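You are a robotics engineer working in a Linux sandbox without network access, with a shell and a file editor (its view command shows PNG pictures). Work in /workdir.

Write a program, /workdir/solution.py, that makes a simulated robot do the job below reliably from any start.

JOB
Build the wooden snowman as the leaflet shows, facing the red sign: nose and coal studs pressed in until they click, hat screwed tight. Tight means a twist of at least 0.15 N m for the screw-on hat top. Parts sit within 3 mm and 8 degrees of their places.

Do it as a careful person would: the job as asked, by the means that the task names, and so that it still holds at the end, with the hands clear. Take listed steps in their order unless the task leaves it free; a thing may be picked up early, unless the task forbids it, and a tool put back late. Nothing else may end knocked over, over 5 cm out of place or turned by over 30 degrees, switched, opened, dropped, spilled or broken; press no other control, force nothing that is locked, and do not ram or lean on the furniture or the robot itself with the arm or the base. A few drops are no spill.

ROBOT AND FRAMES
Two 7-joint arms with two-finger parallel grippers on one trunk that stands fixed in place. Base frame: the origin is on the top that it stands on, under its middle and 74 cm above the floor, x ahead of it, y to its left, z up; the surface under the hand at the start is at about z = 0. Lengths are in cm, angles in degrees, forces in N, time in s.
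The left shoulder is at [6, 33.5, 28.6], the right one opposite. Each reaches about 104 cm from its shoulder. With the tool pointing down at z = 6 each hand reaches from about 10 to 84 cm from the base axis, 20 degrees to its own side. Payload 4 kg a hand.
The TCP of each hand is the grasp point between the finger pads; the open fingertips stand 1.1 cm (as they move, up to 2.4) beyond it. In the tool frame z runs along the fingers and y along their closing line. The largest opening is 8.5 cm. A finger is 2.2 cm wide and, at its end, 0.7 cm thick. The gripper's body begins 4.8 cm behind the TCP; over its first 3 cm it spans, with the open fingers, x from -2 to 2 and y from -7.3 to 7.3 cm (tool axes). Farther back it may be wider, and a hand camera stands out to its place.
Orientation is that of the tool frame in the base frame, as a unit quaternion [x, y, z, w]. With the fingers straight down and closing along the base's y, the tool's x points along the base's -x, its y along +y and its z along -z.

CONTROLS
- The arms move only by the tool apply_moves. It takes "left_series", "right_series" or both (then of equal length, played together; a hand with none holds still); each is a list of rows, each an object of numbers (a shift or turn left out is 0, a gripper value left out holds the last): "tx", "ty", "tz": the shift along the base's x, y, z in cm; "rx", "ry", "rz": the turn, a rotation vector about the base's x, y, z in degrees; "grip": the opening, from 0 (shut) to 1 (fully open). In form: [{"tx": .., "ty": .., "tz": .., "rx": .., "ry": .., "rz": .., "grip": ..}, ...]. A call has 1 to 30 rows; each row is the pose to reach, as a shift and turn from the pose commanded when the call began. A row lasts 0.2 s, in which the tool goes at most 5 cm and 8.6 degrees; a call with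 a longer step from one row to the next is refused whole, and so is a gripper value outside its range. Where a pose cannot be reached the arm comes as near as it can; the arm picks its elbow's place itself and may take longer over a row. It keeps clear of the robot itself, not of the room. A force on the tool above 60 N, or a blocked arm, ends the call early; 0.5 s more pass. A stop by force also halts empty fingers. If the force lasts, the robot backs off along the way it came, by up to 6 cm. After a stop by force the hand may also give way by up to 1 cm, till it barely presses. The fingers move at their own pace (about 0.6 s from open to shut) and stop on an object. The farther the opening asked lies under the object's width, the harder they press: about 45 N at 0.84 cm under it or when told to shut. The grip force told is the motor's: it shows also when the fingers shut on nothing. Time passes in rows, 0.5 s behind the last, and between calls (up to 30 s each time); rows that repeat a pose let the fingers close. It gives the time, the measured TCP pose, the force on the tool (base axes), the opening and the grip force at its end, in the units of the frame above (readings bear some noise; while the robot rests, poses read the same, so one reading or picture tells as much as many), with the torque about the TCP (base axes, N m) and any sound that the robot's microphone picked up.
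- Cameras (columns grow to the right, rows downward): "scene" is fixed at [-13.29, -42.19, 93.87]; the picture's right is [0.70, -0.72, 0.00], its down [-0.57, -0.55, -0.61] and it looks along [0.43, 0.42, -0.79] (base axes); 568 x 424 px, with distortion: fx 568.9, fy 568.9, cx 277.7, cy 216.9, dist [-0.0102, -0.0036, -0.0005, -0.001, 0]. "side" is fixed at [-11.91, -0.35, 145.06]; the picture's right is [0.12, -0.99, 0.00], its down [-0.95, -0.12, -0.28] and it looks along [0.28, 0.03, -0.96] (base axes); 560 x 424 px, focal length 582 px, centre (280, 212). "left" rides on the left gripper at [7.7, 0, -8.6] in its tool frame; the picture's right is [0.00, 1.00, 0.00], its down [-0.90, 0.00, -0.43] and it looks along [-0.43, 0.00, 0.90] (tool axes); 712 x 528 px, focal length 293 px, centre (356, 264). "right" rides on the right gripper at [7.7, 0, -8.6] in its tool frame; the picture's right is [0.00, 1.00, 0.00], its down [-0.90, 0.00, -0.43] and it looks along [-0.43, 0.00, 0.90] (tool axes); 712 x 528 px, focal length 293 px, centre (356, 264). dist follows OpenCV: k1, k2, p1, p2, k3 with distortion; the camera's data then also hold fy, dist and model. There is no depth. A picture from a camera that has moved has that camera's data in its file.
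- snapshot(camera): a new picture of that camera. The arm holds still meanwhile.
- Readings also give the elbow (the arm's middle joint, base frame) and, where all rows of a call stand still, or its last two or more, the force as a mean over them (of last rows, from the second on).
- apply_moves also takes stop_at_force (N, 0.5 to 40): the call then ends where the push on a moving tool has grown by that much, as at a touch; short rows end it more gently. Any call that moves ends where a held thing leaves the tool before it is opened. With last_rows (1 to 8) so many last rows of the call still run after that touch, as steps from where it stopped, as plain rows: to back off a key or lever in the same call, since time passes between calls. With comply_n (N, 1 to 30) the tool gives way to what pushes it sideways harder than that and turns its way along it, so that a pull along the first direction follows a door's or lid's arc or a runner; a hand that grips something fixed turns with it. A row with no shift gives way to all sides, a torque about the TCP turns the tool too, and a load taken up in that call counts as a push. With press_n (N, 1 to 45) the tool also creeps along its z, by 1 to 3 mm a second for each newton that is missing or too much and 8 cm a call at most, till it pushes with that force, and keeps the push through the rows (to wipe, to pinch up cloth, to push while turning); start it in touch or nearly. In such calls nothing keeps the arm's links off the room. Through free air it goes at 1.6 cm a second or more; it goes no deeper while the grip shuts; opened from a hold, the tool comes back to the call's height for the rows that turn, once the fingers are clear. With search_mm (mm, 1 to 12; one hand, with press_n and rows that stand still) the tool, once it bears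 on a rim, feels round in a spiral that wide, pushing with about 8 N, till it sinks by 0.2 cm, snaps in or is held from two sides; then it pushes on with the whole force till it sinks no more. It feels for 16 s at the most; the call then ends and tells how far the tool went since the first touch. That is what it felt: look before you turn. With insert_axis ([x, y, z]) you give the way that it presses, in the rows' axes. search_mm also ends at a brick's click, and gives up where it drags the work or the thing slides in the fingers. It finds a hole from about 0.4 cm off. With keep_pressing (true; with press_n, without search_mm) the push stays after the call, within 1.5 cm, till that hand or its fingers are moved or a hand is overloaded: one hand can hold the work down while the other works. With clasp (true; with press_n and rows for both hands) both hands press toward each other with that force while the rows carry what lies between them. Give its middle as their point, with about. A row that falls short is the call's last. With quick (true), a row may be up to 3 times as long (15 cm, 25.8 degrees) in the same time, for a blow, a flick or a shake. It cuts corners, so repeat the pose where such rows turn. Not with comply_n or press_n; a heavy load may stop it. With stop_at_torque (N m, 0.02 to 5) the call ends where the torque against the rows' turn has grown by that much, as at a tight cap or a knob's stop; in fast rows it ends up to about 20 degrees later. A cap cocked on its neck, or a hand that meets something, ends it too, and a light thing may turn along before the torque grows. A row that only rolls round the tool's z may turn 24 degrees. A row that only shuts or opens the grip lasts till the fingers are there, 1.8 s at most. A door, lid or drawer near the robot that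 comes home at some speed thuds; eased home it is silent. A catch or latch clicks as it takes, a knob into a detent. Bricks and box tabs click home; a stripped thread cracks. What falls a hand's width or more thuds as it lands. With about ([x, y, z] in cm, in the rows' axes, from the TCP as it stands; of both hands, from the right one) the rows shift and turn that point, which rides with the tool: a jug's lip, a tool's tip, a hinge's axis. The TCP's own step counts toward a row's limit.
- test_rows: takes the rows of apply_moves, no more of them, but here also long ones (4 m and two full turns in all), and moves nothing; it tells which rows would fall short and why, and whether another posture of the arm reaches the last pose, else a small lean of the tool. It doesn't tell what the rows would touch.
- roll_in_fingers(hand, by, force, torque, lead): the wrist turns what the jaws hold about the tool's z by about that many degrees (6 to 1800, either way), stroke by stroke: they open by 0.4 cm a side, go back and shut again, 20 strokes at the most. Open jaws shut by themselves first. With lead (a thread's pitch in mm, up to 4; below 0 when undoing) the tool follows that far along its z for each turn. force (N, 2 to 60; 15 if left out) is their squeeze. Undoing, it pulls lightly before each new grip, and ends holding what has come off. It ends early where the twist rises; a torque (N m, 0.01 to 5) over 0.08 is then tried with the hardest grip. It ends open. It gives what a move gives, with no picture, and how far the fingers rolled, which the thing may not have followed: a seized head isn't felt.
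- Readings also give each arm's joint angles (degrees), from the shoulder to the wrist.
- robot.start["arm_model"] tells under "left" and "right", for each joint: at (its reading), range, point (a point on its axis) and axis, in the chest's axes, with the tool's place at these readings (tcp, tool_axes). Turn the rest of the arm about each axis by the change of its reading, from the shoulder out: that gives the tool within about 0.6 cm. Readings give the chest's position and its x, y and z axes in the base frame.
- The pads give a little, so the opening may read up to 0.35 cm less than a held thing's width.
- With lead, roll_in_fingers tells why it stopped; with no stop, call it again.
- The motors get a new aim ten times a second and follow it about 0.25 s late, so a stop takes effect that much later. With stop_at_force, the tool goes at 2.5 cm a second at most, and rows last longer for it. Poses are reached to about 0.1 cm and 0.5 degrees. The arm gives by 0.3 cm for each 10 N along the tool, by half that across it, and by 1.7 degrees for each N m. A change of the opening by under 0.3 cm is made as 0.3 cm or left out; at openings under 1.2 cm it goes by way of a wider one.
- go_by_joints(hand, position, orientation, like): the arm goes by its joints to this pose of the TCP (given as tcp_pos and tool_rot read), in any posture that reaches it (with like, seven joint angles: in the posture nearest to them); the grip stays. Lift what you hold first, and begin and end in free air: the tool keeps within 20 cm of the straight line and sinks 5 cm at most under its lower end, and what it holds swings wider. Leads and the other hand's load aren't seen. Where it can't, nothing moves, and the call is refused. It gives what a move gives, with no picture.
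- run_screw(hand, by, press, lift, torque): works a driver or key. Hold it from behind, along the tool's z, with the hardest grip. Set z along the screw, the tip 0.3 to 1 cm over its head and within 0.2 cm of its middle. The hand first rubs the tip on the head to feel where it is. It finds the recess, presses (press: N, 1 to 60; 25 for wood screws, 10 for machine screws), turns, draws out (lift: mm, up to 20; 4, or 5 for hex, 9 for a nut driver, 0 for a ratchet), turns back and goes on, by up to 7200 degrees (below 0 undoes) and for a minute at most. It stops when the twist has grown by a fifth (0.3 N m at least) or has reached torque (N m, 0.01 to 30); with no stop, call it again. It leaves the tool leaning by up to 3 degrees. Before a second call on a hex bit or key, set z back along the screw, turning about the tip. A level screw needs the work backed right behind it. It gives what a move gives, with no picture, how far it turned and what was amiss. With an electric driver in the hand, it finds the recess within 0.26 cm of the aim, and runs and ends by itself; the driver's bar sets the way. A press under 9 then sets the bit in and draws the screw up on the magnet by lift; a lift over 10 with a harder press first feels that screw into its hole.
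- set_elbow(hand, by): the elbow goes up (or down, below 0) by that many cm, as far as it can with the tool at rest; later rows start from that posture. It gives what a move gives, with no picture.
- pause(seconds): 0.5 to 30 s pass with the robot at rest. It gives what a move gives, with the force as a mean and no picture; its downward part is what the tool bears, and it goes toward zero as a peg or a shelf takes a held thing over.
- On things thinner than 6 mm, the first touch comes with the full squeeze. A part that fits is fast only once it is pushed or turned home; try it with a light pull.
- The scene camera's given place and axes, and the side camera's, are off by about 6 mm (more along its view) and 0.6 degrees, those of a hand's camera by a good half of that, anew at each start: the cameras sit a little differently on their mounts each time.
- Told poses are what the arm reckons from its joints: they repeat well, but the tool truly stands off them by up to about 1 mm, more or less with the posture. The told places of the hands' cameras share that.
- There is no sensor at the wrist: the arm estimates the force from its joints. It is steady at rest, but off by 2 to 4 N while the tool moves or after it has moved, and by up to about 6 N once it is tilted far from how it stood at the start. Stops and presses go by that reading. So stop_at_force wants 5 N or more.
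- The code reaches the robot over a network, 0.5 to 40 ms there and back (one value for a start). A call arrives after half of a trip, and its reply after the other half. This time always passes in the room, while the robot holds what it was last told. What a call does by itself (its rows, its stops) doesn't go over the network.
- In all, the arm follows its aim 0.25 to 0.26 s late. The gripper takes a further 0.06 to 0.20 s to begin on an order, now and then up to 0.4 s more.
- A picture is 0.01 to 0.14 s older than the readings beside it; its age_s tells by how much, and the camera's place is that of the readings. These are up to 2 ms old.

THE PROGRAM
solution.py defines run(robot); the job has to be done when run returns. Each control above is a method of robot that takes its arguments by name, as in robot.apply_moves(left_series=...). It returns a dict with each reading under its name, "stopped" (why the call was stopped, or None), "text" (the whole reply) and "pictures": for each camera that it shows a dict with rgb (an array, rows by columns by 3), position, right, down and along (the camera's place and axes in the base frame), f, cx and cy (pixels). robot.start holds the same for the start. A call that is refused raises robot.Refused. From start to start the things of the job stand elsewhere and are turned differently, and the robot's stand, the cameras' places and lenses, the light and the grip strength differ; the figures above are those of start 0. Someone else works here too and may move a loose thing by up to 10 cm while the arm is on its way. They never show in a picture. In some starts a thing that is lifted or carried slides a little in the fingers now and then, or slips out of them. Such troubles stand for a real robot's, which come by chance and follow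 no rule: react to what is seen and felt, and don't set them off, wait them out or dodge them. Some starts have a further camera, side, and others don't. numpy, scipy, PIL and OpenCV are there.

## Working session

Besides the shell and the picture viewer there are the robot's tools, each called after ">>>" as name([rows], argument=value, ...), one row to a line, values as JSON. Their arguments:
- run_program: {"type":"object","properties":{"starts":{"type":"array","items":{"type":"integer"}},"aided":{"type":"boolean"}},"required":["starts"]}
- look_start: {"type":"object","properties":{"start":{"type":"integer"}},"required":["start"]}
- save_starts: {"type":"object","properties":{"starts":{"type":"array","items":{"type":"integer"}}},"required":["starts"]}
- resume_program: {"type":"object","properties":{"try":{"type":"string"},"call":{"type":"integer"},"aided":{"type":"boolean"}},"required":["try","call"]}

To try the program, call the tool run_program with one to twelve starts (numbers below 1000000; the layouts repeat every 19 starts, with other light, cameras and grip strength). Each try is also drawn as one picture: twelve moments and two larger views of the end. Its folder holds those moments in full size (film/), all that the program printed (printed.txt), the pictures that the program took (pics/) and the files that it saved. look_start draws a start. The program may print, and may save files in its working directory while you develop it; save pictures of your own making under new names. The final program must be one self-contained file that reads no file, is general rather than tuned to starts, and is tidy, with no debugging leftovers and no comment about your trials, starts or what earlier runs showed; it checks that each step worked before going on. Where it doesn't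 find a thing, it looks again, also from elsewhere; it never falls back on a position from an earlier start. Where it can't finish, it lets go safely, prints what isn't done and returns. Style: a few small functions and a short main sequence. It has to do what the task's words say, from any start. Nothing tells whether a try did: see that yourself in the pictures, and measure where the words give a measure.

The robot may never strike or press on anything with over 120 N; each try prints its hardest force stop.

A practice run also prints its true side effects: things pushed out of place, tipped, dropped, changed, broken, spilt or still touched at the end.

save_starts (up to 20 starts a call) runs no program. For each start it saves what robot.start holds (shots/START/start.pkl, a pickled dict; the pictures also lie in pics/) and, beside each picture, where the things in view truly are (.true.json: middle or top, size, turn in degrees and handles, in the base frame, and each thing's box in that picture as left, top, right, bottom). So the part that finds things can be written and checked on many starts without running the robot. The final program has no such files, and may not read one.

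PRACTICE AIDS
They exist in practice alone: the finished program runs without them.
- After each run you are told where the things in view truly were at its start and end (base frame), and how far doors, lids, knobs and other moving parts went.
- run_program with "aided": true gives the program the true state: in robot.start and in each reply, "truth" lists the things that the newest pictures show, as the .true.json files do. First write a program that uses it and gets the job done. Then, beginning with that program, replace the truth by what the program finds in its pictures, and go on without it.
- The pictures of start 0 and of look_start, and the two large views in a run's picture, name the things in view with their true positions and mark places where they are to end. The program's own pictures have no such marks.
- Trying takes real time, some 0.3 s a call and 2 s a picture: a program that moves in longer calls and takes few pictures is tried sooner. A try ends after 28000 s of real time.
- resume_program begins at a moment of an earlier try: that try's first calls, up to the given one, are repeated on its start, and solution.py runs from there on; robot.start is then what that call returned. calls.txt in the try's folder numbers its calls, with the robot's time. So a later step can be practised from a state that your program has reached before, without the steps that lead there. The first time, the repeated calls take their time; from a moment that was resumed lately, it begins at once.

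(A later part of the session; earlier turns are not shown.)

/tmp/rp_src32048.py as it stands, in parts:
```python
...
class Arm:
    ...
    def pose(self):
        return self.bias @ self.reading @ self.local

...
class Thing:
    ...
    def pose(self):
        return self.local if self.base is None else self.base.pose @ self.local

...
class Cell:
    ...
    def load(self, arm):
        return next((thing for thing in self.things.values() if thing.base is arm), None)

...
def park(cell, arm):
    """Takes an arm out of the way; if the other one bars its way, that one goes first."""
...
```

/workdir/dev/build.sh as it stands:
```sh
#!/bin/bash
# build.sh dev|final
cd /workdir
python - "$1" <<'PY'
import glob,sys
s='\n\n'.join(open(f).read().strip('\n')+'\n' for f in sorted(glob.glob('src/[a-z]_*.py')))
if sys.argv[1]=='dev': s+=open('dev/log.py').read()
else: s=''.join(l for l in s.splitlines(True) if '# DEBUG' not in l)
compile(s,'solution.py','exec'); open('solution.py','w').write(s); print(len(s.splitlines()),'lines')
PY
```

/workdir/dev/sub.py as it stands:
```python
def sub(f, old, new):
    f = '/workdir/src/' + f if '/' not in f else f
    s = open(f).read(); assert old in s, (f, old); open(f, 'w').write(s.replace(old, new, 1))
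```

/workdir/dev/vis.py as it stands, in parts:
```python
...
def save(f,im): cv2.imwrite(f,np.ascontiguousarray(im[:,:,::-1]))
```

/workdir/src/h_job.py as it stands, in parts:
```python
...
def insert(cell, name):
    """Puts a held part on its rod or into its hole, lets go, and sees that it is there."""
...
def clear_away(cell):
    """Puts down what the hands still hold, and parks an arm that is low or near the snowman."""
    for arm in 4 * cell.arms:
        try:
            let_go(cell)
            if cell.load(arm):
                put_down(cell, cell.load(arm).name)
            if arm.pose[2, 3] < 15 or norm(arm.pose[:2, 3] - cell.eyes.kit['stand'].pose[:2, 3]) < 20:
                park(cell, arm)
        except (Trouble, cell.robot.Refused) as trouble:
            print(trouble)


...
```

```bash
cd /workdir/dev; export OMP_NUM_THREADS=1; ./build.sh dev; (python dry.py 9 > /tmp/d9.txt 2>&1 &) ; python dry.py 11 > /tmp/d11.txt 2>&1; sleep 10; tail -n 3 /tmp/d9.txt /tmp/d11.txt | cut -c1-200; ./build.sh final; cd ..; python -m pyflakes solution.py 2>&1 | head; grep -n 'log(' solution.py | grep -v np.log; awk 'length>130' solution.py | wc -l; ls runs/027_start330 | grep -v look_
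```

```text
2060 lines
==> /tmp/d9.txt <==
== layout 9
the snowman is built
   sim 1043 cpu 35 aside {'stand': 1} unreach 0 trees 3 pics 137 high []

==> /tmp/d11.txt <==
== layout 11
the snowman is built
   sim 1098 cpu 36 aside {'stand': 1, 'nose': 1} unreach 0 trees 1 pics 139 high []
1936 lines
python3.13: No module named pyflakes
522:# Each colour against the table's: mean and spread of log(red / green), log(blue / green) and log(green).
0
calls.txt
film
film.png
log.txt
pics
printed.txt
solution.py
```

>>> run_program(starts=[400,401,402,403,404,405,406,407,408,409,410,411], aided=false)

```text
start 400: the program ran to its end; ended at 1929 s after 975 calls; force stops 0; side effects: none; picture: runs/028_start400/film.png
truly, at the start (base frame, cm): snowman stand middle [30.7, 9.4, 9.3], turned -60.0 degrees; big snowball middle [21.2, 26.9, 2.7], turned -88.0 degrees; middle snowball middle [29.1, 36.6, 2.3], turned -120.0 degrees; snowman head middle [27.9, 26.4, 1.9], turned -85.0 degrees; knitted scarf ring middle [41.3, 35.8, 0.5], turned -108.0 degrees; top hat brim middle [9.2, 18.8, 0.6], turned -133.0 degrees; twig arm middle [35.7, -8.2, 3.5], turned 1.0 degrees; twig arm middle [35.7, -13.2, 3.5], turned 1.0 degrees; little fir tree middle [8.8, 5.3, 3.6], turned -118.0 degrees; toy broom middle [35.9, -24.2, 4.8], turned -89.0 degrees; screw-on hat top middle [21.0, -12.6, 1.2], turned 34.0 degrees; carrot nose middle [6.5, -6.6, 0.6], turned 14.0 degrees; coal stud middle [38.8, 24.5, 0.7], turned -150.0 degrees; coal stud middle [14.8, -2.8, 0.7], turned 140.0 degrees; wood paint pot middle [58.5, 48.6, 3.1], turned -65.0 degrees; wood paint pot middle [61.0, 54.8, 3.1], turned -90.0 degrees
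truly, at the end (base frame, cm): snowman stand middle [32.1, 14.1, 9.3], turned -69.0 degrees; big snowball middle [32.1, 14.0, 4.5], turned -70.0 degrees; middle snowball middle [32.1, 14.1, 9.4], turned -70.0 degrees; snowman head middle [32.1, 14.1, 14.4], turned -70.0 degrees; knitted scarf ring middle [32.0, 14.0, 12.1], turned -167.0 degrees; top hat brim middle [32.1, 14.1, 16.8], turned -47.0 degrees; twig arm middle [33.3, 10.9, 11.7], turned 173.0 degrees; twig arm middle [30.9, 17.4, 11.7], turned 4.0 degrees; little fir tree middle [30.8, 19.1, 4.2], turned -61.0 degrees; toy broom middle [32.3, 8.8, 4.9], turned 103.0 degrees; screw-on hat top middle [32.1, 14.1, 18.6], turned -111.0 degrees; carrot nose middle [29.4, 13.1, 14.4], turned 110.0 degrees; coal stud middle [29.4, 13.1, 4.5], turned -70.0 degrees; coal stud middle [29.8, 13.3, 9.4], turned -70.0 degrees; peg board middle [33.0, -16.2, 0.9], turned -89.0 degrees; snowman leaflet middle [54.4, 7.2, 13.3], turned -87.0 degrees
stud1: the fingers missed the stud
nose: the nose could not be gripped as it lay
the snowman is built

start 401: the program ran to its end; ended at 1609 s after 836 calls; force stops 0; side effects: none; picture: runs/028_start401/film.png
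truly, at the start (base frame, cm): snowman stand middle [30.7, 1.5, 9.3], turned -84.0 degrees; big snowball middle [17.3, 15.8, 2.7], turned -96.0 degrees; middle snowball middle [34.4, 35.1, 2.3], turned -116.0 degrees; snowman head middle [33.5, 19.9, 1.9], turned -60.0 degrees; knitted scarf ring middle [45.3, 35.9, 0.5], turned -33.0 degrees; top hat brim middle [31.4, -39.8, 0.6], turned 61.0 degrees; twig arm middle [41.2, -12.0, 3.5], turned -2.0 degrees; twig arm middle [41.0, -17.0, 3.5], turned -2.0 degrees; little fir tree middle [16.5, -5.2, 3.6], turned 121.0 degrees; toy broom middle [40.7, -28.0, 4.8], turned -92.0 degrees; screw-on hat top middle [21.5, -29.6, 1.2], turned -84.0 degrees; carrot nose middle [48.5, -8.8, 0.6], turned 45.0 degrees; coal stud middle [17.9, -19.6, 0.7], turned 148.0 degrees; coal stud middle [43.7, -2.4, 0.7], turned 161.0 degrees; snowman leaflet middle [61.6, 10.4, 13.3], turned -91.0 degrees; peg board middle [38.1, -19.9, 0.9], turned -92.0 degrees
truly, at the end (base frame, cm): snowman stand middle [32.1, 7.1, 9.3], turned -70.0 degrees; big snowball middle [32.2, 7.2, 4.5], turned -70.0 degrees; middle snowball middle [32.2, 7.1, 9.4], turned -70.0 degrees; snowman head middle [32.2, 7.1, 14.4], turned -71.0 degrees; knitted scarf ring middle [32.2, 7.1, 12.1], turned -109.0 degrees; top hat brim middle [32.2, 7.1, 16.8], turned -10.0 degrees; twig arm middle [33.3, 3.9, 11.8], turned -20.0 degrees; twig arm middle [31.0, 10.4, 11.7], turned -13.0 degrees; little fir tree middle [30.9, 12.1, 4.2], turned -136.0 degrees; toy broom middle [32.4, 1.9, 4.9], turned 108.0 degrees; screw-on hat top middle [32.1, 7.1, 18.6], turned 63.0 degrees; carrot nose middle [29.5, 6.2, 14.4], turned -71.0 degrees; coal stud middle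 [29.9, 6.3, 9.4], turned -70.0 degrees; coal stud middle [29.5, 6.2, 4.5], turned -70.0 degrees
the snowman is built

start 402: the program ran to its end; ended at 1985 s after 1037 calls; force stops 0; side effects: none; picture: runs/028_start402/film.png
truly, at the start (base frame, cm): snowman stand middle [19.6, 0.6, 9.3], turned -72.0 degrees; big snowball middle [16.4, 17.8, 2.7], turned -34.0 degrees; middle snowball middle [23.7, 28.6, 2.3], turned -128.0 degrees; snowman head middle [30.3, 14.6, 1.9], turned -105.0 degrees; knitted scarf ring middle [31.6, 27.3, 0.5], turned 85.0 degrees; top hat brim middle [16.3, -18.1, 0.6], turned -72.0 degrees; twig arm middle [43.2, -1.3, 3.5], turned -9.0 degrees; twig arm middle [42.5, -6.2, 3.5], turned -9.0 degrees; little fir tree middle [37.9, -25.0, 3.6], turned -4.0 degrees; toy broom middle [40.8, -17.1, 4.8], turned -99.0 degrees; screw-on hat top middle [23.1, -19.0, 1.2], turned -68.0 degrees; carrot nose middle [40.9, 18.9, 0.6], turned 127.0 degrees; coal stud middle [19.7, -12.1, 0.7], turned -115.0 degrees; coal stud middle [29.0, -23.6, 0.7], turned 76.0 degrees; snowman leaflet middle [59.4, 10.5, 13.3], turned -85.0 degrees; peg board middle [39.3, -8.8, 0.9], turned -99.0 degrees
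truly, at the end (base frame, cm): snowman stand middle [32.3, 14.0, 9.3], turned -69.0 degrees; big snowball middle [32.4, 14.0, 4.5], turned -68.0 degrees; middle snowball middle [32.3, 14.1, 9.4], turned -69.0 degrees; snowman head middle [32.3, 14.1, 14.4], turned -71.0 degrees; knitted scarf ring middle [32.3, 14.0, 12.1], turned -126.0 degrees; top hat brim middle [32.3, 14.0, 16.8], turned -142.0 degrees; twig arm middle [33.5, 10.8, 11.7], turned -26.0 degrees; twig arm middle [31.0, 17.3, 11.7], turned 9.0 degrees; little fir tree middle [31.1, 19.0, 4.2], turned 164.0 degrees; toy broom middle [32.6, 8.8, 4.9], turned -53.0 degrees; screw-on hat top middle [32.3, 14.0, 18.6], turned -171.0 degrees; carrot nose middle [29.6, 13.1, 14.4], turned -71.0 degrees; coal stud middle [29.7, 12.9, 4.5], turned -68.0 degrees; coal stud middle [30.0, 13.2, 9.4], turned -69.0 degrees; peg board middle [39.3, -8.8, 0.9], turned -99.0 degrees
stand: the part slipped out of the fingers
brim: the fingers missed the brim
stud1: the stud did not go in
broom: not where it should be: broom
broom: not where it should be: broom
the snowman is built

start 403: the program ran to its end; ended at 1607 s after 849 calls; force stops 0; side effects: none; picture: runs/028_start403/film.png
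truly, at the start (base frame, cm): snowman stand middle [23.0, 13.0, 9.3], turned -85.0 degrees; big snowball middle [13.6, 26.4, 2.7], turned -88.0 degrees; middle snowball middle [26.8, 35.5, 2.3], turned -144.0 degrees; snowman head middle [38.2, 22.8, 1.9], turned -41.0 degrees; knitted scarf ring middle [40.7, 36.8, 0.5], turned 88.0 degrees; top hat brim middle [37.8, -2.9, 0.6], turned 92.0 degrees; twig arm middle [29.7, -7.1, 3.5], turned -4.0 degrees; twig arm middle [29.4, -12.1, 3.5], turned -4.0 degrees; little fir tree middle [10.9, 8.5, 3.6], turned 0.0 degrees; toy broom middle [28.7, -23.0, 4.8], turned -94.0 degrees; screw-on hat top middle [31.1, -29.9, 1.2], turned -29.0 degrees; carrot nose middle [38.0, 4.9, 0.6], turned 25.0 degrees; coal stud middle [38.0, 12.1, 0.7], turned 117.0 degrees; coal stud middle [15.5, -12.8, 0.7], turned -56.0 degrees; snowman leaflet middle [56.3, 9.1, 13.3], turned -89.0 degrees; peg board middle [26.4, -14.9, 0.9], turned -94.0 degrees
truly, at the end (base frame, cm): snowman stand middle [28.0, 14.2, 9.3], turned -70.0 degrees; big snowball middle [28.1, 14.2, 4.5], turned -70.0 degrees; middle snowball middle [28.0, 14.2, 9.4], turned -71.0 degrees; snowman head middle [28.0, 14.2, 14.4], turned -71.0 degrees; knitted scarf ring middle [27.9, 14.2, 12.1], turned 70.0 degrees; top hat brim middle [28.0, 14.2, 16.8], turned 108.0 degrees; twig arm middle [29.1, 10.9, 11.7], turned 31.0 degrees; twig arm middle [26.8, 17.5, 11.7], turned -9.0 degrees; little fir tree middle [26.8, 19.2, 4.2], turned 95.0 degrees; toy broom middle [28.2, 8.9, 4.9], turned 129.0 degrees; screw-on hat top middle [28.0, 14.2, 18.6], turned -103.0 degrees; carrot nose middle [25.3, 13.3, 14.4], turned -71.0 degrees; coal stud middle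 [25.4, 13.2, 4.5], turned -70.0 degrees; coal stud middle [25.7, 13.4, 9.4], turned -71.0 degrees; peg board middle [26.4, -14.9, 0.9], turned -94.0 degrees
the snowman is built

start 404: the program ran to its end; ended at 2142 s after 1079 calls; force stops 0; side effects: none; picture: runs/028_start404/film.png
truly, at the start (base frame, cm): snowman stand middle [21.4, -6.1, 9.3], turned 4.0 degrees; big snowball middle [17.0, 7.6, 2.7], turned -72.0 degrees; middle snowball middle [31.9, 20.1, 2.3], turned -88.0 degrees; snowman head middle [21.8, 16.6, 1.9], turned -67.0 degrees; knitted scarf ring middle [12.0, 23.5, 0.5], turned -151.0 degrees; top hat brim middle [21.5, -36.2, 0.6], turned 115.0 degrees; twig arm middle [38.2, -18.8, 3.5], turned -5.0 degrees; twig arm middle [37.7, -23.7, 3.5], turned -5.0 degrees; little fir tree middle [33.3, 9.9, 3.6], turned 34.0 degrees; toy broom middle [36.7, -34.7, 4.8], turned -95.0 degrees; screw-on hat top middle [55.0, -28.8, 1.2], turned 162.0 degrees; carrot nose middle [23.0, -25.3, 0.6], turned -1.0 degrees; coal stud middle [32.6, -44.4, 0.7], turned -55.0 degrees; coal stud middle [22.3, -18.5, 0.7], turned -132.0 degrees; snowman leaflet middle [55.5, 2.0, 13.3], turned -85.0 degrees; carousel pillar middle [37.5, -91.0, 7.1], turned -90.0 degrees
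truly, at the end (base frame, cm): snowman stand middle [32.1, 7.0, 9.3], turned -68.0 degrees; big snowball middle [32.2, 7.1, 4.5], turned -66.0 degrees; middle snowball middle [32.2, 7.0, 9.4], turned -66.0 degrees; snowman head middle [32.2, 7.1, 14.4], turned -65.0 degrees; knitted scarf ring middle [32.1, 7.1, 12.1], turned -54.0 degrees; top hat brim middle [32.1, 7.1, 16.8], turned 10.0 degrees; twig arm middle [33.6, 3.9, 11.7], turned -77.0 degrees; twig arm middle [30.8, 10.2, 11.7], turned 12.0 degrees; little fir tree middle [30.7, 12.0, 4.2], turned 162.0 degrees; toy broom middle [32.6, 1.6, 4.9], turned -109.0 degrees; screw-on hat top middle [32.1, 7.0, 18.6], turned 104.0 degrees; carrot nose middle [29.6, 5.8, 14.4], turned -65.0 degrees; coal stud middle [29.6, 5.9, 4.5], turned -66.0 degrees; coal stud middle [30.0, 6.0, 9.4], turned 114.0 degrees
stand: not where it should be: stand
stand: the part slipped out of the fingers
stud2: the part slipped out of the fingers
the snowman is built

start 405: the program ran to its end; ended at 1682 s after 904 calls; force stops 0; side effects: none; picture: runs/028_start405/film.png
truly, at the start (base frame, cm): snowman stand middle [6.8, 16.1, 9.3], turned -153.0 degrees; big snowball middle [17.1, 32.0, 2.7], turned -55.0 degrees; middle snowball middle [14.6, 46.1, 2.3], turned -89.0 degrees; snowman head middle [33.6, 31.0, 1.9], turned -46.0 degrees; knitted scarf ring middle [39.2, 41.5, 0.5], turned 19.0 degrees; top hat brim middle [8.7, -2.7, 0.6], turned -71.0 degrees; twig arm middle [33.7, 4.5, 3.5], turned 2.0 degrees; twig arm middle [33.8, -0.5, 3.5], turned 2.0 degrees; little fir tree middle [27.5, 23.8, 3.6], turned 161.0 degrees; toy broom middle [34.2, -11.5, 4.8], turned -88.0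 degrees; screw-on hat top middle [20.4, -4.1, 1.2], turned 84.0 degrees; carrot nose middle [21.8, 14.2, 0.6], turned 136.0 degrees; coal stud middle [32.8, 24.4, 0.7], turned 53.0 degrees; coal stud middle [31.2, 12.6, 0.7], turned 61.0 degrees; snowman leaflet middle [54.3, 13.5, 13.3], turned -88.0 degrees; peg board middle [31.1, -3.6, 0.9], turned -88.0 degrees
truly, at the end (base frame, cm): snowman stand middle [31.9, 19.1, 9.3], turned -70.0 degrees; big snowball middle [32.0, 19.1, 4.5], turned -71.0 degrees; middle snowball middle [32.0, 19.1, 9.4], turned -70.0 degrees; snowman head middle [31.9, 19.1, 14.4], turned -70.0 degrees; knitted scarf ring middle [31.9, 19.1, 12.1], turned -14.0 degrees; top hat brim middle [31.9, 19.1, 16.8], turned -95.0 degrees; twig arm middle [30.7, 22.3, 11.7], turned 9.0 degrees; twig arm middle [33.2, 15.9, 11.7], turned -107.0 degrees; little fir tree middle [30.7, 24.1, 4.2], turned -141.0 degrees; toy broom middle [32.3, 13.9, 4.9], turned 142.0 degrees; screw-on hat top middle [31.9, 19.1, 18.6], turned 65.0 degrees; carrot nose middle [29.2, 18.1, 14.4], turned -70.0 degrees; coal stud middle [29.3, 18.1, 4.5], turned -71.0 degrees; coal stud middle [29.7, 18.3, 9.4], turned -70.0 degrees; peg board middle [31.2, -3.6, 0.9], turned -88.0 degrees; carousel pillar middle [37.5, -66.0, 7.1], turned -90.0 degrees
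brim: not where it should be: stud1
the snowman is built

start 406: the program ran to its end; ended at 1571 s after 823 calls; force stops 0; side effects: none; picture: runs/028_start406/film.png
truly, at the start (base frame, cm): snowman stand middle [18.6, 2.2, 9.3], turned -85.0 degrees; big snowball middle [23.0, 22.1, 2.7], turned -85.0 degrees; middle snowball middle [40.9, 28.1, 2.3], turned -89.0 degrees; snowman head middle [33.5, 26.4, 1.9], turned -48.0 degrees; knitted scarf ring middle [39.5, 9.6, 0.5], turned 0.0 degrees; top hat brim middle [34.1, -3.6, 0.6], turned -168.0 degrees; twig arm middle [40.7, -12.6, 3.5], turned -15.0 degrees; twig arm middle [39.4, -17.4, 3.5], turned -15.0 degrees; little fir tree middle [42.2, 15.0, 3.6], turned -84.0 degrees; toy broom middle [36.6, -28.0, 4.8], turned -105.0 degrees; screw-on hat top middle [15.0, -13.8, 1.2], turned 142.0 degrees; carrot nose middle [37.7, 3.7, 0.6], turned 107.0 degrees; coal stud middle [32.5, 3.1, 0.7], turned -21.0 degrees; coal stud middle [21.3, -11.1, 0.7], turned -140.0 degrees; snowman leaflet middle [57.9, 8.1, 13.3], turned -91.0 degrees; peg board middle [36.0, -19.6, 0.9], turned -105.0 degrees
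truly, at the end (base frame, cm): snowman stand middle [29.9, 14.0, 9.3], turned -68.0 degrees; big snowball middle [30.0, 14.1, 4.5], turned -69.0 degrees; middle snowball middle [30.0, 14.0, 9.4], turned -69.0 degrees; snowman head middle [30.0, 14.0, 14.4], turned -68.0 degrees; knitted scarf ring middle [29.9, 14.0, 12.1], turned -61.0 degrees; top hat brim middle [29.9, 14.0, 16.8], turned 56.0 degrees; twig arm middle [31.2, 10.8, 11.8], turned -162.0 degrees; twig arm middle [28.6, 17.2, 11.7], turned -145.0 degrees; little fir tree middle [28.6, 18.9, 4.2], turned 65.0 degrees; toy broom middle [30.3, 8.7, 4.9], turned 135.0 degrees; screw-on hat top middle [29.9, 14.0, 18.6], turned 65.0 degrees; carrot nose middle [27.3, 12.9, 14.4], turned -68.0 degrees; coal stud middle [27.3, 13.0, 4.5], turned -69.0 degrees; coal stud middle [27.7, 13.1, 9.4], turned -69.0 degrees; peg board middle [36.0, -19.6, 0.9], turned -105.0 degrees
the snowman is built

start 407: the program ran to its end; ended at 2079 s after 1089 calls; force stops 0; side effects: none; picture: runs/028_start407/film.png
truly, at the start (base frame, cm): snowman stand middle [13.6, 10.9, 9.3], turned 84.0 degrees; big snowball middle [19.7, 25.6, 2.7], turned -45.0 degrees; middle snowball middle [21.7, 34.7, 2.3], turned -80.0 degrees; snowman head middle [29.7, 26.5, 1.9], turned -45.0 degrees; knitted scarf ring middle [28.2, 5.7, 0.5], turned 17.0 degrees; top hat brim middle [21.3, -2.6, 0.6], turned 24.0 degrees; twig arm middle [35.3, -3.5, 3.5], turned 8.0 degrees; twig arm middle [36.0, -8.5, 3.5], turned 8.0 degrees; little fir tree middle [40.3, 4.4, 3.6], turned 155.0 degrees; toy broom middle [37.5, -19.4, 4.8], turned -82.0 degrees; screw-on hat top middle [7.5, -13.7, 1.2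], turned 120.0 degrees; carrot nose middle [39.5, 11.4, 0.6], turned 70.0 degrees; coal stud middle [13.4, -4.8, 0.7], turned -81.0 degrees; coal stud middle [31.5, 11.2, 0.7], turned -36.0 degrees; snowman leaflet middle [55.0, 14.4, 13.3], turned -87.0 degrees; peg board middle [33.6, -11.8, 0.9], turned -82.0 degrees
truly, at the end (base frame, cm): snowman stand middle [32.8, 21.1, 9.3], turned -73.0 degrees; big snowball middle [32.8, 21.1, 4.5], turned -73.0 degrees; middle snowball middle [32.8, 21.1, 9.4], turned -75.0 degrees; snowman head middle [32.8, 21.1, 14.4], turned -73.0 degrees; knitted scarf ring middle [32.7, 21.1, 12.1], turned -28.0 degrees; top hat brim middle [32.7, 21.0, 16.8], turned 40.0 degrees; twig arm middle [33.7, 17.7, 11.7], turned -114.0 degrees; twig arm middle [31.9, 24.4, 11.7], turned 41.0 degrees; little fir tree middle [31.8, 26.2, 4.2], turned 159.0 degrees; toy broom middle [32.8, 15.9, 4.9], turned -163.0 degrees; screw-on hat top middle [32.8, 21.1, 18.6], turned 93.0 degrees; carrot nose middle [30.0, 20.2, 14.4], turned -73.0 degrees; coal stud middle [30.1, 20.2, 4.5], turned -73.0 degrees; coal stud middle [30.4, 20.4, 9.4], turned -75.0 degrees; peg board middle [33.6, -11.8, 0.9], turned -82.0 degrees; carousel pillar middle [37.5, -76.0, 7.1], turned -90.0 degrees
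middle: the part slipped out of the fingers
middle: not where it should be: stud2
middle: not where it should be: stud2
middle: not where it should be: stud2
middle: not where it should be: stud2
stud2: the stud could not be gripped as it lay
the snowman is built

start 408: the program ran to its end; ended at 1708 s after 907 calls; force stops 0; side effects: none; picture: runs/028_start408/film.png
truly, at the start (base frame, cm): snowman stand middle [33.0, 7.1, 9.3], turned -174.0 degrees; big snowball middle [18.5, 11.8, 2.7], turned -85.0 degrees; middle snowball middle [20.2, 25.7, 2.3], turned -126.0 degrees; snowman head middle [36.9, 24.7, 1.9], turned -54.0 degrees; knitted scarf ring middle [44.5, 33.6, 0.5], turned -110.0 degrees; top hat brim middle [16.6, 4.2, 0.6], turned -78.0 degrees; twig arm middle [44.7, -9.8, 3.5], turned 0.0 degrees; twig arm middle [44.8, -14.8, 3.5], turned 0.0 degrees; little fir tree middle [30.4, -19.2, 3.6], turned -26.0 degrees; toy broom middle [44.8, -25.8, 4.8], turned -90.0 degrees; screw-on hat top middle [16.0, -10.0, 1.2], turned 15.0 degrees; carrot nose middle [28.1, -5.5, 0.6], turned 95.0 degrees; coal stud middle [33.9, -32.3, 0.7], turned -142.0 degrees; coal stud middle [43.9, -4.3, 0.7], turned -58.0 degrees; snowman leaflet middle [61.1, 4.2, 13.3], turned -91.0 degrees; peg board middle [42.0, -17.8, 0.9], turned -90.0 degrees
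truly, at the end (base frame, cm): snowman stand middle [31.9, 10.2, 9.3], turned -70.0 degrees; big snowball middle [31.9, 10.2, 4.5], turned -69.0 degrees; middle snowball middle [31.9, 10.2, 9.4], turned -70.0 degrees; snowman head middle [31.9, 10.2, 14.4], turned -73.0 degrees; knitted scarf ring middle [31.9, 10.3, 12.1], turned -157.0 degrees; top hat brim middle [31.9, 10.2, 16.8], turned -135.0 degrees; twig arm middle [33.1, 6.9, 11.7], turned 49.0 degrees; twig arm middle [30.6, 13.4, 11.7], turned -109.0 degrees; little fir tree middle [30.8, 15.2, 4.2], turned 2.0 degrees; toy broom middle [32.1, 5.0, 4.9], turned -63.0 degrees; screw-on hat top middle [31.9, 10.2, 18.6], turned 61.0 degrees; carrot nose middle [29.1, 9.4, 14.4], turned 107.0 degrees; coal stud middle [29.6, 9.4, 9.4], turned -70.0 degrees; coal stud middle [29.2, 9.2, 4.5], turned -69.0 degrees
nose: not where it should be: nose
the snowman is built

start 409: the program ran to its end; ended at 1676 s after 842 calls; force stops 0; side effects: none; picture: runs/028_start409/film.png
truly, at the start (base frame, cm): snowman stand middle [26.9, 13.1, 9.3], turned -4.0 degrees; big snowball middle [21.5, 27.3, 2.7], turned -83.0 degrees; middle snowball middle [29.7, 33.8, 2.3], turned -95.0 degrees; snowman head middle [32.3, 25.4, 1.9], turned -62.0 degrees; knitted scarf ring middle [12.5, 26.1, 0.5], turned -7.0 degrees; top hat brim middle [10.1, -1.6, 0.6], turned -41.0 degrees; twig arm middle [35.4, -6.3, 3.5], turned -4.0 degrees; twig arm middle [35.1, -11.3, 3.5], turned -4.0 degrees; little fir tree middle [17.9, -19.5, 3.6], turned 63.0 degrees; toy broom middle [34.3, -22.3, 4.8], turned -94.0 degrees; screw-on hat top middle [8.0, 8.8, 1.2], turned -165.0 degrees;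 carrot nose middle [46.7, -17.1, 0.6], turned -128.0 degrees; coal stud middle [37.0, 6.7, 0.7], turned -63.0 degrees; coal stud middle [17.2, 15.6, 0.7], turned 95.0 degrees; snowman leaflet middle [52.9, 18.8, 13.3], turned -96.0 degrees; peg board middle [32.1, -14.1, 0.9], turned -94.0 degrees
truly, at the end (base frame, cm): snowman stand middle [29.0, 13.1, 9.3], turned -68.0 degrees; big snowball middle [29.0, 13.1, 4.5], turned -69.0 degrees; middle snowball middle [29.0, 13.0, 9.4], turned -71.0 degrees; snowman head middle [29.0, 13.1, 14.4], turned -69.0 degrees; knitted scarf ring middle [28.9, 13.0, 12.1], turned -44.0 degrees; top hat brim middle [29.0, 13.1, 16.8], turned -73.0 degrees; twig arm middle [30.1, 9.8, 11.7], turned -69.0 degrees; twig arm middle [27.8, 16.3, 11.8], turned -126.0 degrees; little fir tree middle [27.6, 18.0, 4.2], turned 131.0 degrees; toy broom middle [29.3, 7.8, 4.9], turned 134.0 degrees; screw-on hat top middle [29.0, 13.1, 18.6], turned 124.0 degrees; carrot nose middle [26.3, 12.1, 14.4], turned -69.0 degrees; coal stud middle [26.7, 12.2, 9.4], turned -71.0 degrees; coal stud middle [26.4, 12.1, 4.5], turned -69.0 degrees; peg board middle [32.1, -14.1, 0.9], turned -94.0 degrees
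big: not where it should be: big
tree: there is no free way for the left arm
the snowman is built

start 410: the program ran to its end; ended at 1618 s after 855 calls; force stops 0; side effects: none; picture: runs/028_start410/film.png
truly, at the start (base frame, cm): snowman stand middle [22.6, 11.4, 9.3], turned 20.0 degrees; big snowball middle [20.0, 26.3, 2.7], turned -92.0 degrees; middle snowball middle [19.8, 35.1, 2.3], turned -94.0 degrees; snowman head middle [43.8, 28.2, 1.9], turned -68.0 degrees; knitted scarf ring middle [45.0, 11.1, 0.5], turned 12.0 degrees; top hat brim middle [38.6, 19.4, 0.6], turned 14.0 degrees; twig arm middle [42.4, -5.7, 3.5], turned -3.0 degrees; twig arm middle [42.1, -10.7, 3.5], turned -3.0 degrees; little fir tree middle [37.1, 2.4, 3.6], turned -158.0 degrees; toy broom middle [41.5, -21.7, 4.8], turned -93.0 degrees; screw-on hat top middle [38.5, 10.8, 1.2], turned -83.0 degrees; carrot nose middle [17.0, -12.2, 0.6], turned 127.0 degrees; coal stud middle [20.1, 0.4, 0.7], turned 0.0 degrees; coal stud middle [40.4, -29.8, 0.7], turned 7.0 degrees; peg board middle [39.1, -13.5, 0.9], turned -93.0 degrees; snowman leaflet middle [60.9, 10.2, 13.3], turned -88.0 degrees
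truly, at the end (base frame, cm): snowman stand middle [26.0, 14.1, 9.3], turned -69.0 degrees; big snowball middle [26.0, 14.2, 4.5], turned -69.0 degrees; middle snowball middle [26.0, 14.1, 9.4], turned -69.0 degrees; snowman head middle [26.0, 14.1, 14.4], turned -67.0 degrees; knitted scarf ring middle [26.0, 14.1, 12.1], turned 55.0 degrees; top hat brim middle [26.0, 14.1, 16.8], turned 12.0 degrees; twig arm middle [27.3, 10.9, 11.7], turned -31.0 degrees; twig arm middle [24.7, 17.4, 11.7], turned -70.0 degrees; little fir tree middle [24.8, 19.1, 4.2], turned -92.0 degrees; toy broom middle [26.3, 8.9, 4.9], turned 85.0 degrees; screw-on hat top middle [26.0, 14.1, 18.6], turned 140.0 degrees; carrot nose middle [23.3, 13.0, 14.4], turned -67.0 degrees; coal stud middle [23.4, 13.2, 4.5], turned -69.0 degrees; coal stud middle [23.7, 13.3, 9.4], turned -69.0 degrees; peg board middle [39.2, -13.5, 0.9], turned -93.0 degrees
the snowman is built

start 411: the program ran to its end; ended at 1568 s after 831 calls; force stops 0; side effects: none; picture: runs/028_start411/film.png
truly, at the start (base frame, cm): snowman stand middle [23.6, -4.3, 9.3], turned -55.0 degrees; big snowball middle [27.8, 11.9, 2.7], turned -86.0 degrees; middle snowball middle [27.5, 21.2, 2.3], turned -108.0 degrees; snowman head middle [43.7, 10.1, 1.9], turned -92.0 degrees; knitted scarf ring middle [38.3, -8.7, 0.5], turned -78.0 degrees; top hat brim middle [20.7, -24.4, 0.6], turned -45.0 degrees; twig arm middle [44.7, -17.0, 3.5], turned 2.0 degrees; twig arm middle [44.8, -22.0, 3.5], turned 2.0 degrees; little fir tree middle [31.4, -21.9, 3.6], turned 41.0 degrees; toy broom middle [45.1, -33.0, 4.8], turned -88.0 degrees; screw-on hat top middle [57.0, -29.8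, 1.2], turned 130.0 degrees; carrot nose middle [21.9, -33.1, 0.6], turned 150.0 degrees; coal stud middle [40.0, -2.9, 0.7], turned -48.0 degrees; coal stud middle [46.5, -1.5, 0.7], turned 51.0 degrees; snowman leaflet middle [60.7, -0.9, 13.3], turned -94.0 degrees; peg board middle [42.1, -25.1, 0.9], turned -88.0 degrees
truly, at the end (base frame, cm): snowman stand middle [32.0, 5.8, 9.3], turned -70.0 degrees; big snowball middle [32.0, 5.8, 4.5], turned -71.0 degrees; middle snowball middle [32.0, 5.8, 9.4], turned -71.0 degrees; snowman head middle [32.0, 5.8, 14.4], turned -70.0 degrees; knitted scarf ring middle [32.0, 5.8, 12.1], turned -65.0 degrees; top hat brim middle [32.0, 5.8, 16.8], turned 155.0 degrees; twig arm middle [33.0, 2.5, 11.7], turned -10.0 degrees; twig arm middle [30.8, 9.1, 11.7], turned -148.0 degrees; little fir tree middle [30.8, 10.9, 4.2], turned 55.0 degrees; toy broom middle [32.3, 0.5, 4.9], turned 5.0 degrees; screw-on hat top middle [32.0, 5.8, 18.6], turned 54.0 degrees; carrot nose middle [29.3, 4.8, 14.4], turned -70.0 degrees; coal stud middle [29.4, 4.9, 4.5], turned -71.0 degrees; coal stud middle [29.7, 5.0, 9.4], turned -71.0 degrees
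the snowman is built
```

View /workdir/runs/028_start407/film.png

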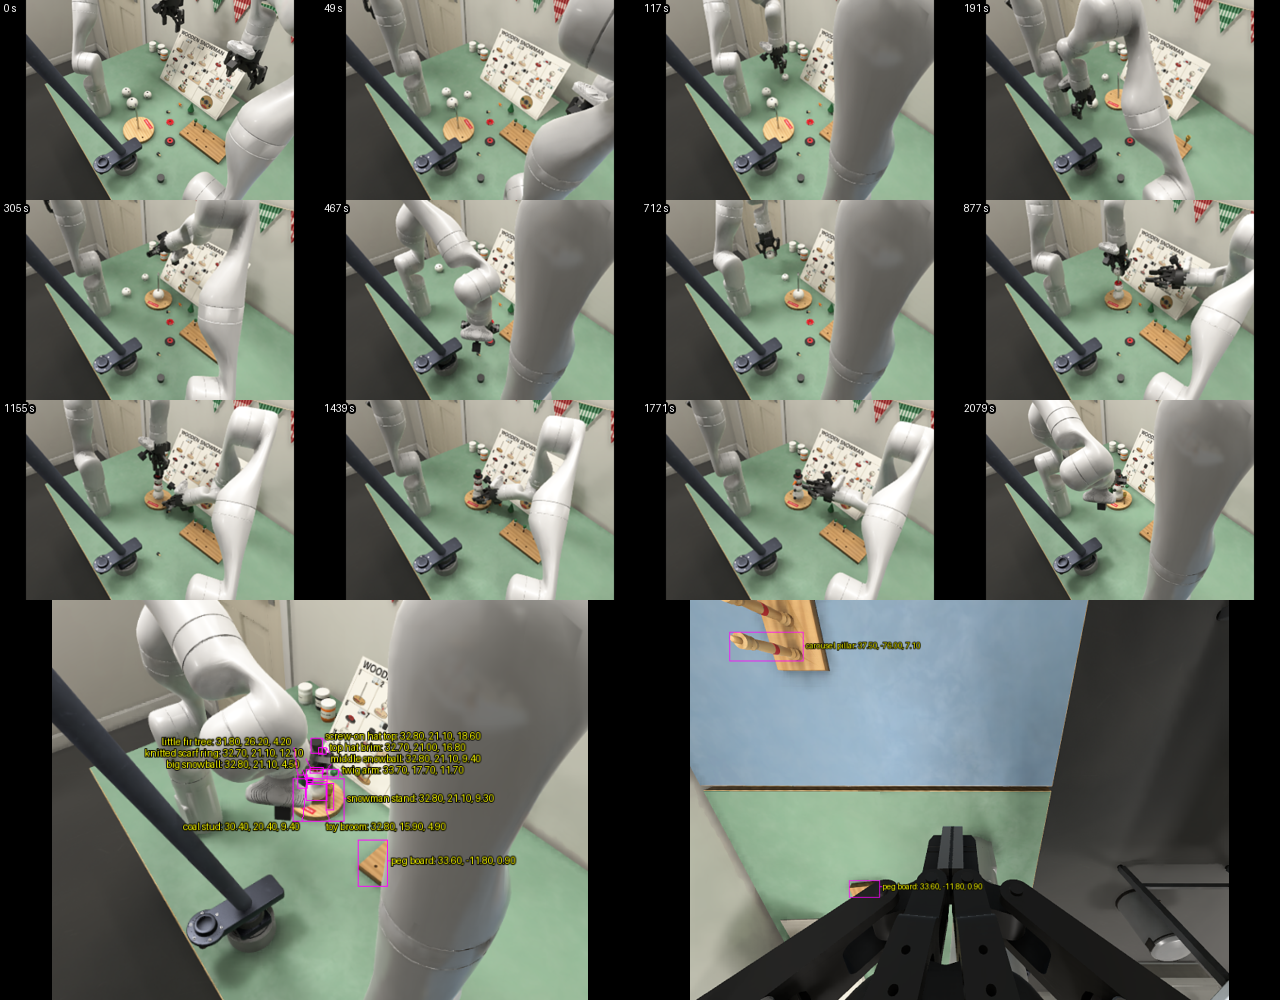

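```bash
cd /workdir; cp solution.py /tmp/solution_028.py; rm -rf /tmp/src_028; cp -r src /tmp/src_028; ls runs/028_start407/film; head -c 600 runs/028_start407/calls.txt; for s in 400 401 402 403 404 405 406 407 408 409 410 411; do echo $s snaps $(grep -c -i 'snap[^s]' runs/028_start$s/calls.txt) rolls $(grep -c roll_in runs/028_start$s/calls.txt); done
```

```text
00_0s.png
01_49s.png
02_117s.png
03_191s.png
04_305s.png
05_467s.png
06_712s.png
07_877s.png
08_1155s.png
09_1439s.png
10_1771s.png
11_2079s.png
1 2.8 s go_by_joints
2 5.3 s go_by_joints
3 7.9 s go_by_joints
4 10.4 s go_by_joints
5 11.6 s go_by_joints
6 12.8 s go_by_joints
7 12.8 s snapshot
8 15.6 s go_by_joints
9 18.2 s go_by_joints
10 18.2 s snapshot
11 19.9 s go_by_joints
12 21.4 s go_by_joints
13 23.0 s go_by_joints
14 25.0 s go_by_joints
15 25.0 s snapshot
16 27.4 s go_by_joints
17 30.2 s go_by_joints
18 33.6 s go_by_joints
19 36.6 s go_by_joints
20 41.5 s go_by_joints
21 46.1 s go_by_joints
22 46.1 s snapshot
23 48.8 s go_by_joints
24 51.6 s go_by_joints
25 51.6 s snapshot
26 53.9 s go_by_joints
27 56.0 s go_by_joints
28 56.0 s s400 snaps 0 rolls 4
401 snaps 0 rolls 4
402 snaps 0 rolls 4
403 snaps 0 rolls 4
404 snaps 0 rolls 4
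405 snaps 0 rolls 4
406 snaps 0 rolls 4
407 snaps 0 rolls 4
408 snaps 0 rolls 4
409 snaps 0 rolls 4
410 snaps 0 rolls 4
411 snaps 0 rolls 4
```

```bash
cd /workdir; python - <<'E'
import glob,os,json,numpy as np,cv2
from PIL import Image
ends={400:(32.1,14.1),401:(32.1,7.1),402:(32.3,14),403:(28,14.2),404:(32.1,7),405:(31.9,19.1),406:(29.9,14),407:(32.8,21.1),408:(31.9,10.2),409:(29,13.1),410:(26,14.1),411:(32,5.8)}
ims=[]
for s,(x,y) in ends.items():
    f=sorted(glob.glob(f'runs/028_start{s}/pics/*.png'),key=lambda x:int(os.path.basename(x).split('_')[0]))[-3]
    j=json.load(open(f[:-4]+'.json')); im=np.array(Image.open(f).convert('RGB'))
    R=np.array([j['right'],j['down'],j['along']]); P=np.array(j['position'])
    pr=lambda p:(lambda l:l[:2]/l[2]*j['f']+[j['cx'],j['cy']])(R@(np.array(p)-P))
    a,b=pr([x,y,-3]),pr([x,y,21]); up=(b-a); rt=np.array([-up[1],up[0]])
    M=cv2.getAffineTransform(np.float32([a,b,a+rt*.35]),np.float32([[150,400],[150,20],[150+380*.35,400]]))
    t=cv2.warpAffine(im,M,(300,440),flags=cv2.INTER_CUBIC); cv2.putText(t,str(s),(4,20),0,.7,(255,255,0),2); ims.append(t)
Image.fromarray(np.vstack([np.hstack(ims[:6]),np.hstack(ims[6:])])).save('/tmp/a.png')
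E
```

```text
(no output)
```

View /tmp/a.png

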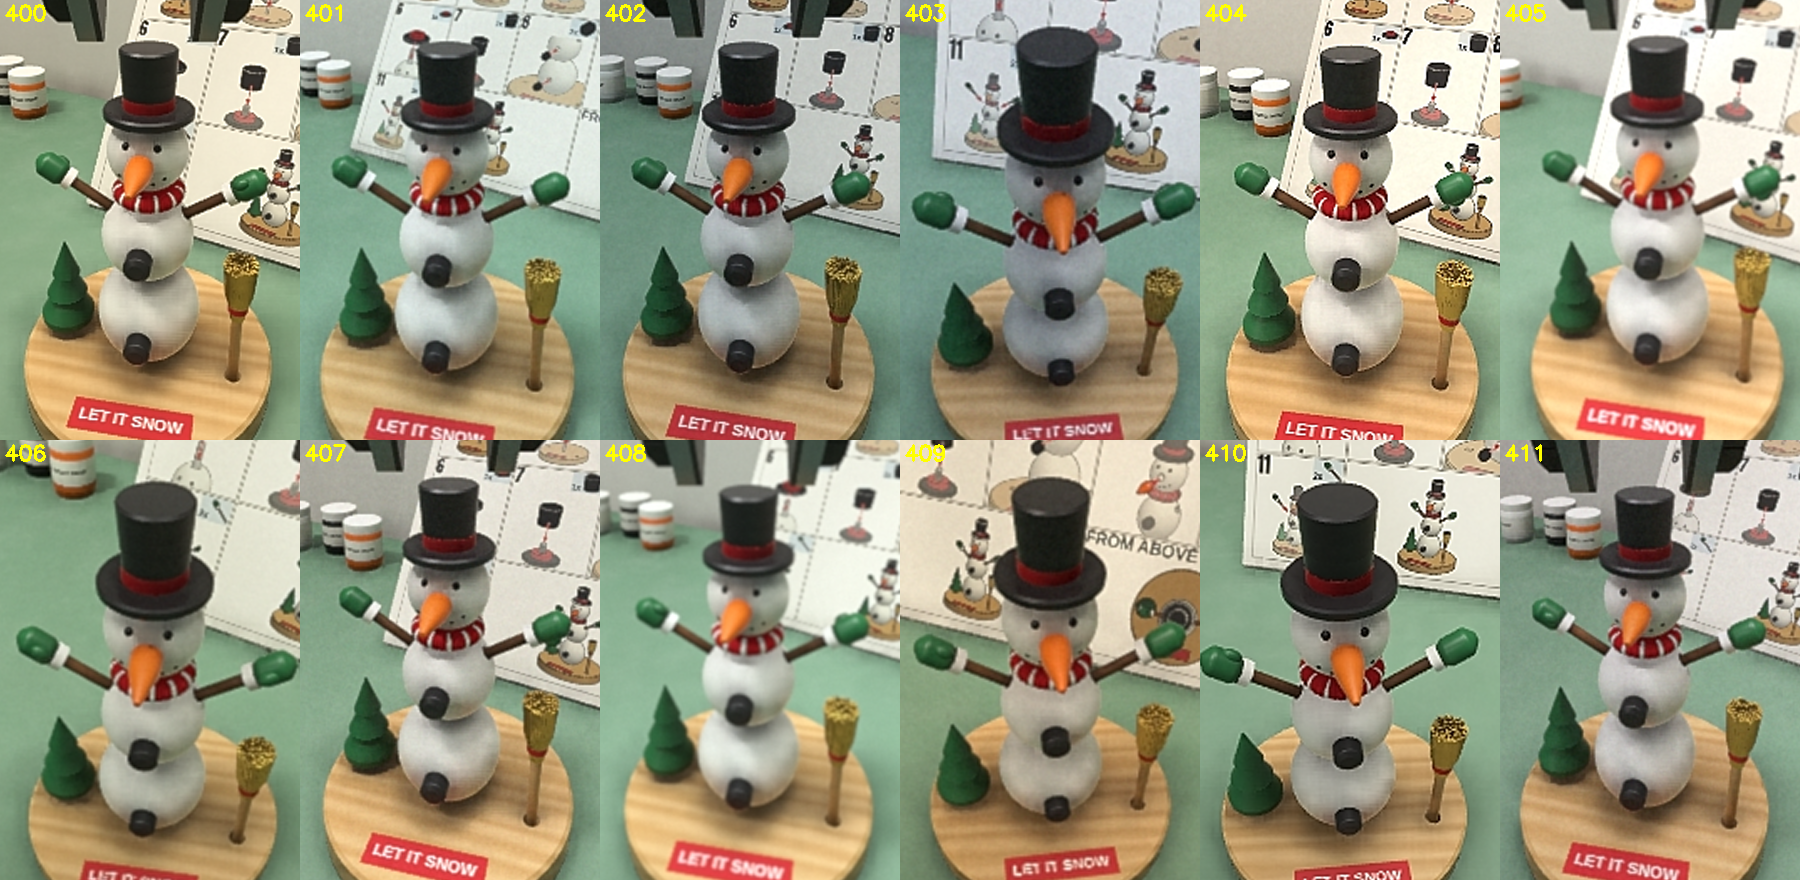

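```bash
cd /workdir/dev; cat > /tmp/e.py <<'E'
import sys; sys.path.insert(0,'/workdir/dev')
from sub import sub
sub('h_job.py', '''    """Puts down what the hands still hold, and parks an arm that is low or near the snowman."""''', '''    """Puts down what the hands still hold, and parks the arms."""''')
sub('h_job.py', '''            if arm.pose[2, 3] < 15 or norm(arm.pose[:2, 3] - cell.eyes.kit['stand'].pose[:2, 3]) < 20:
                park(cell, arm)
''', '''            park(cell, arm)
''')
E
python /tmp/e.py; ./build.sh dev
```

```text
2059 lines
```

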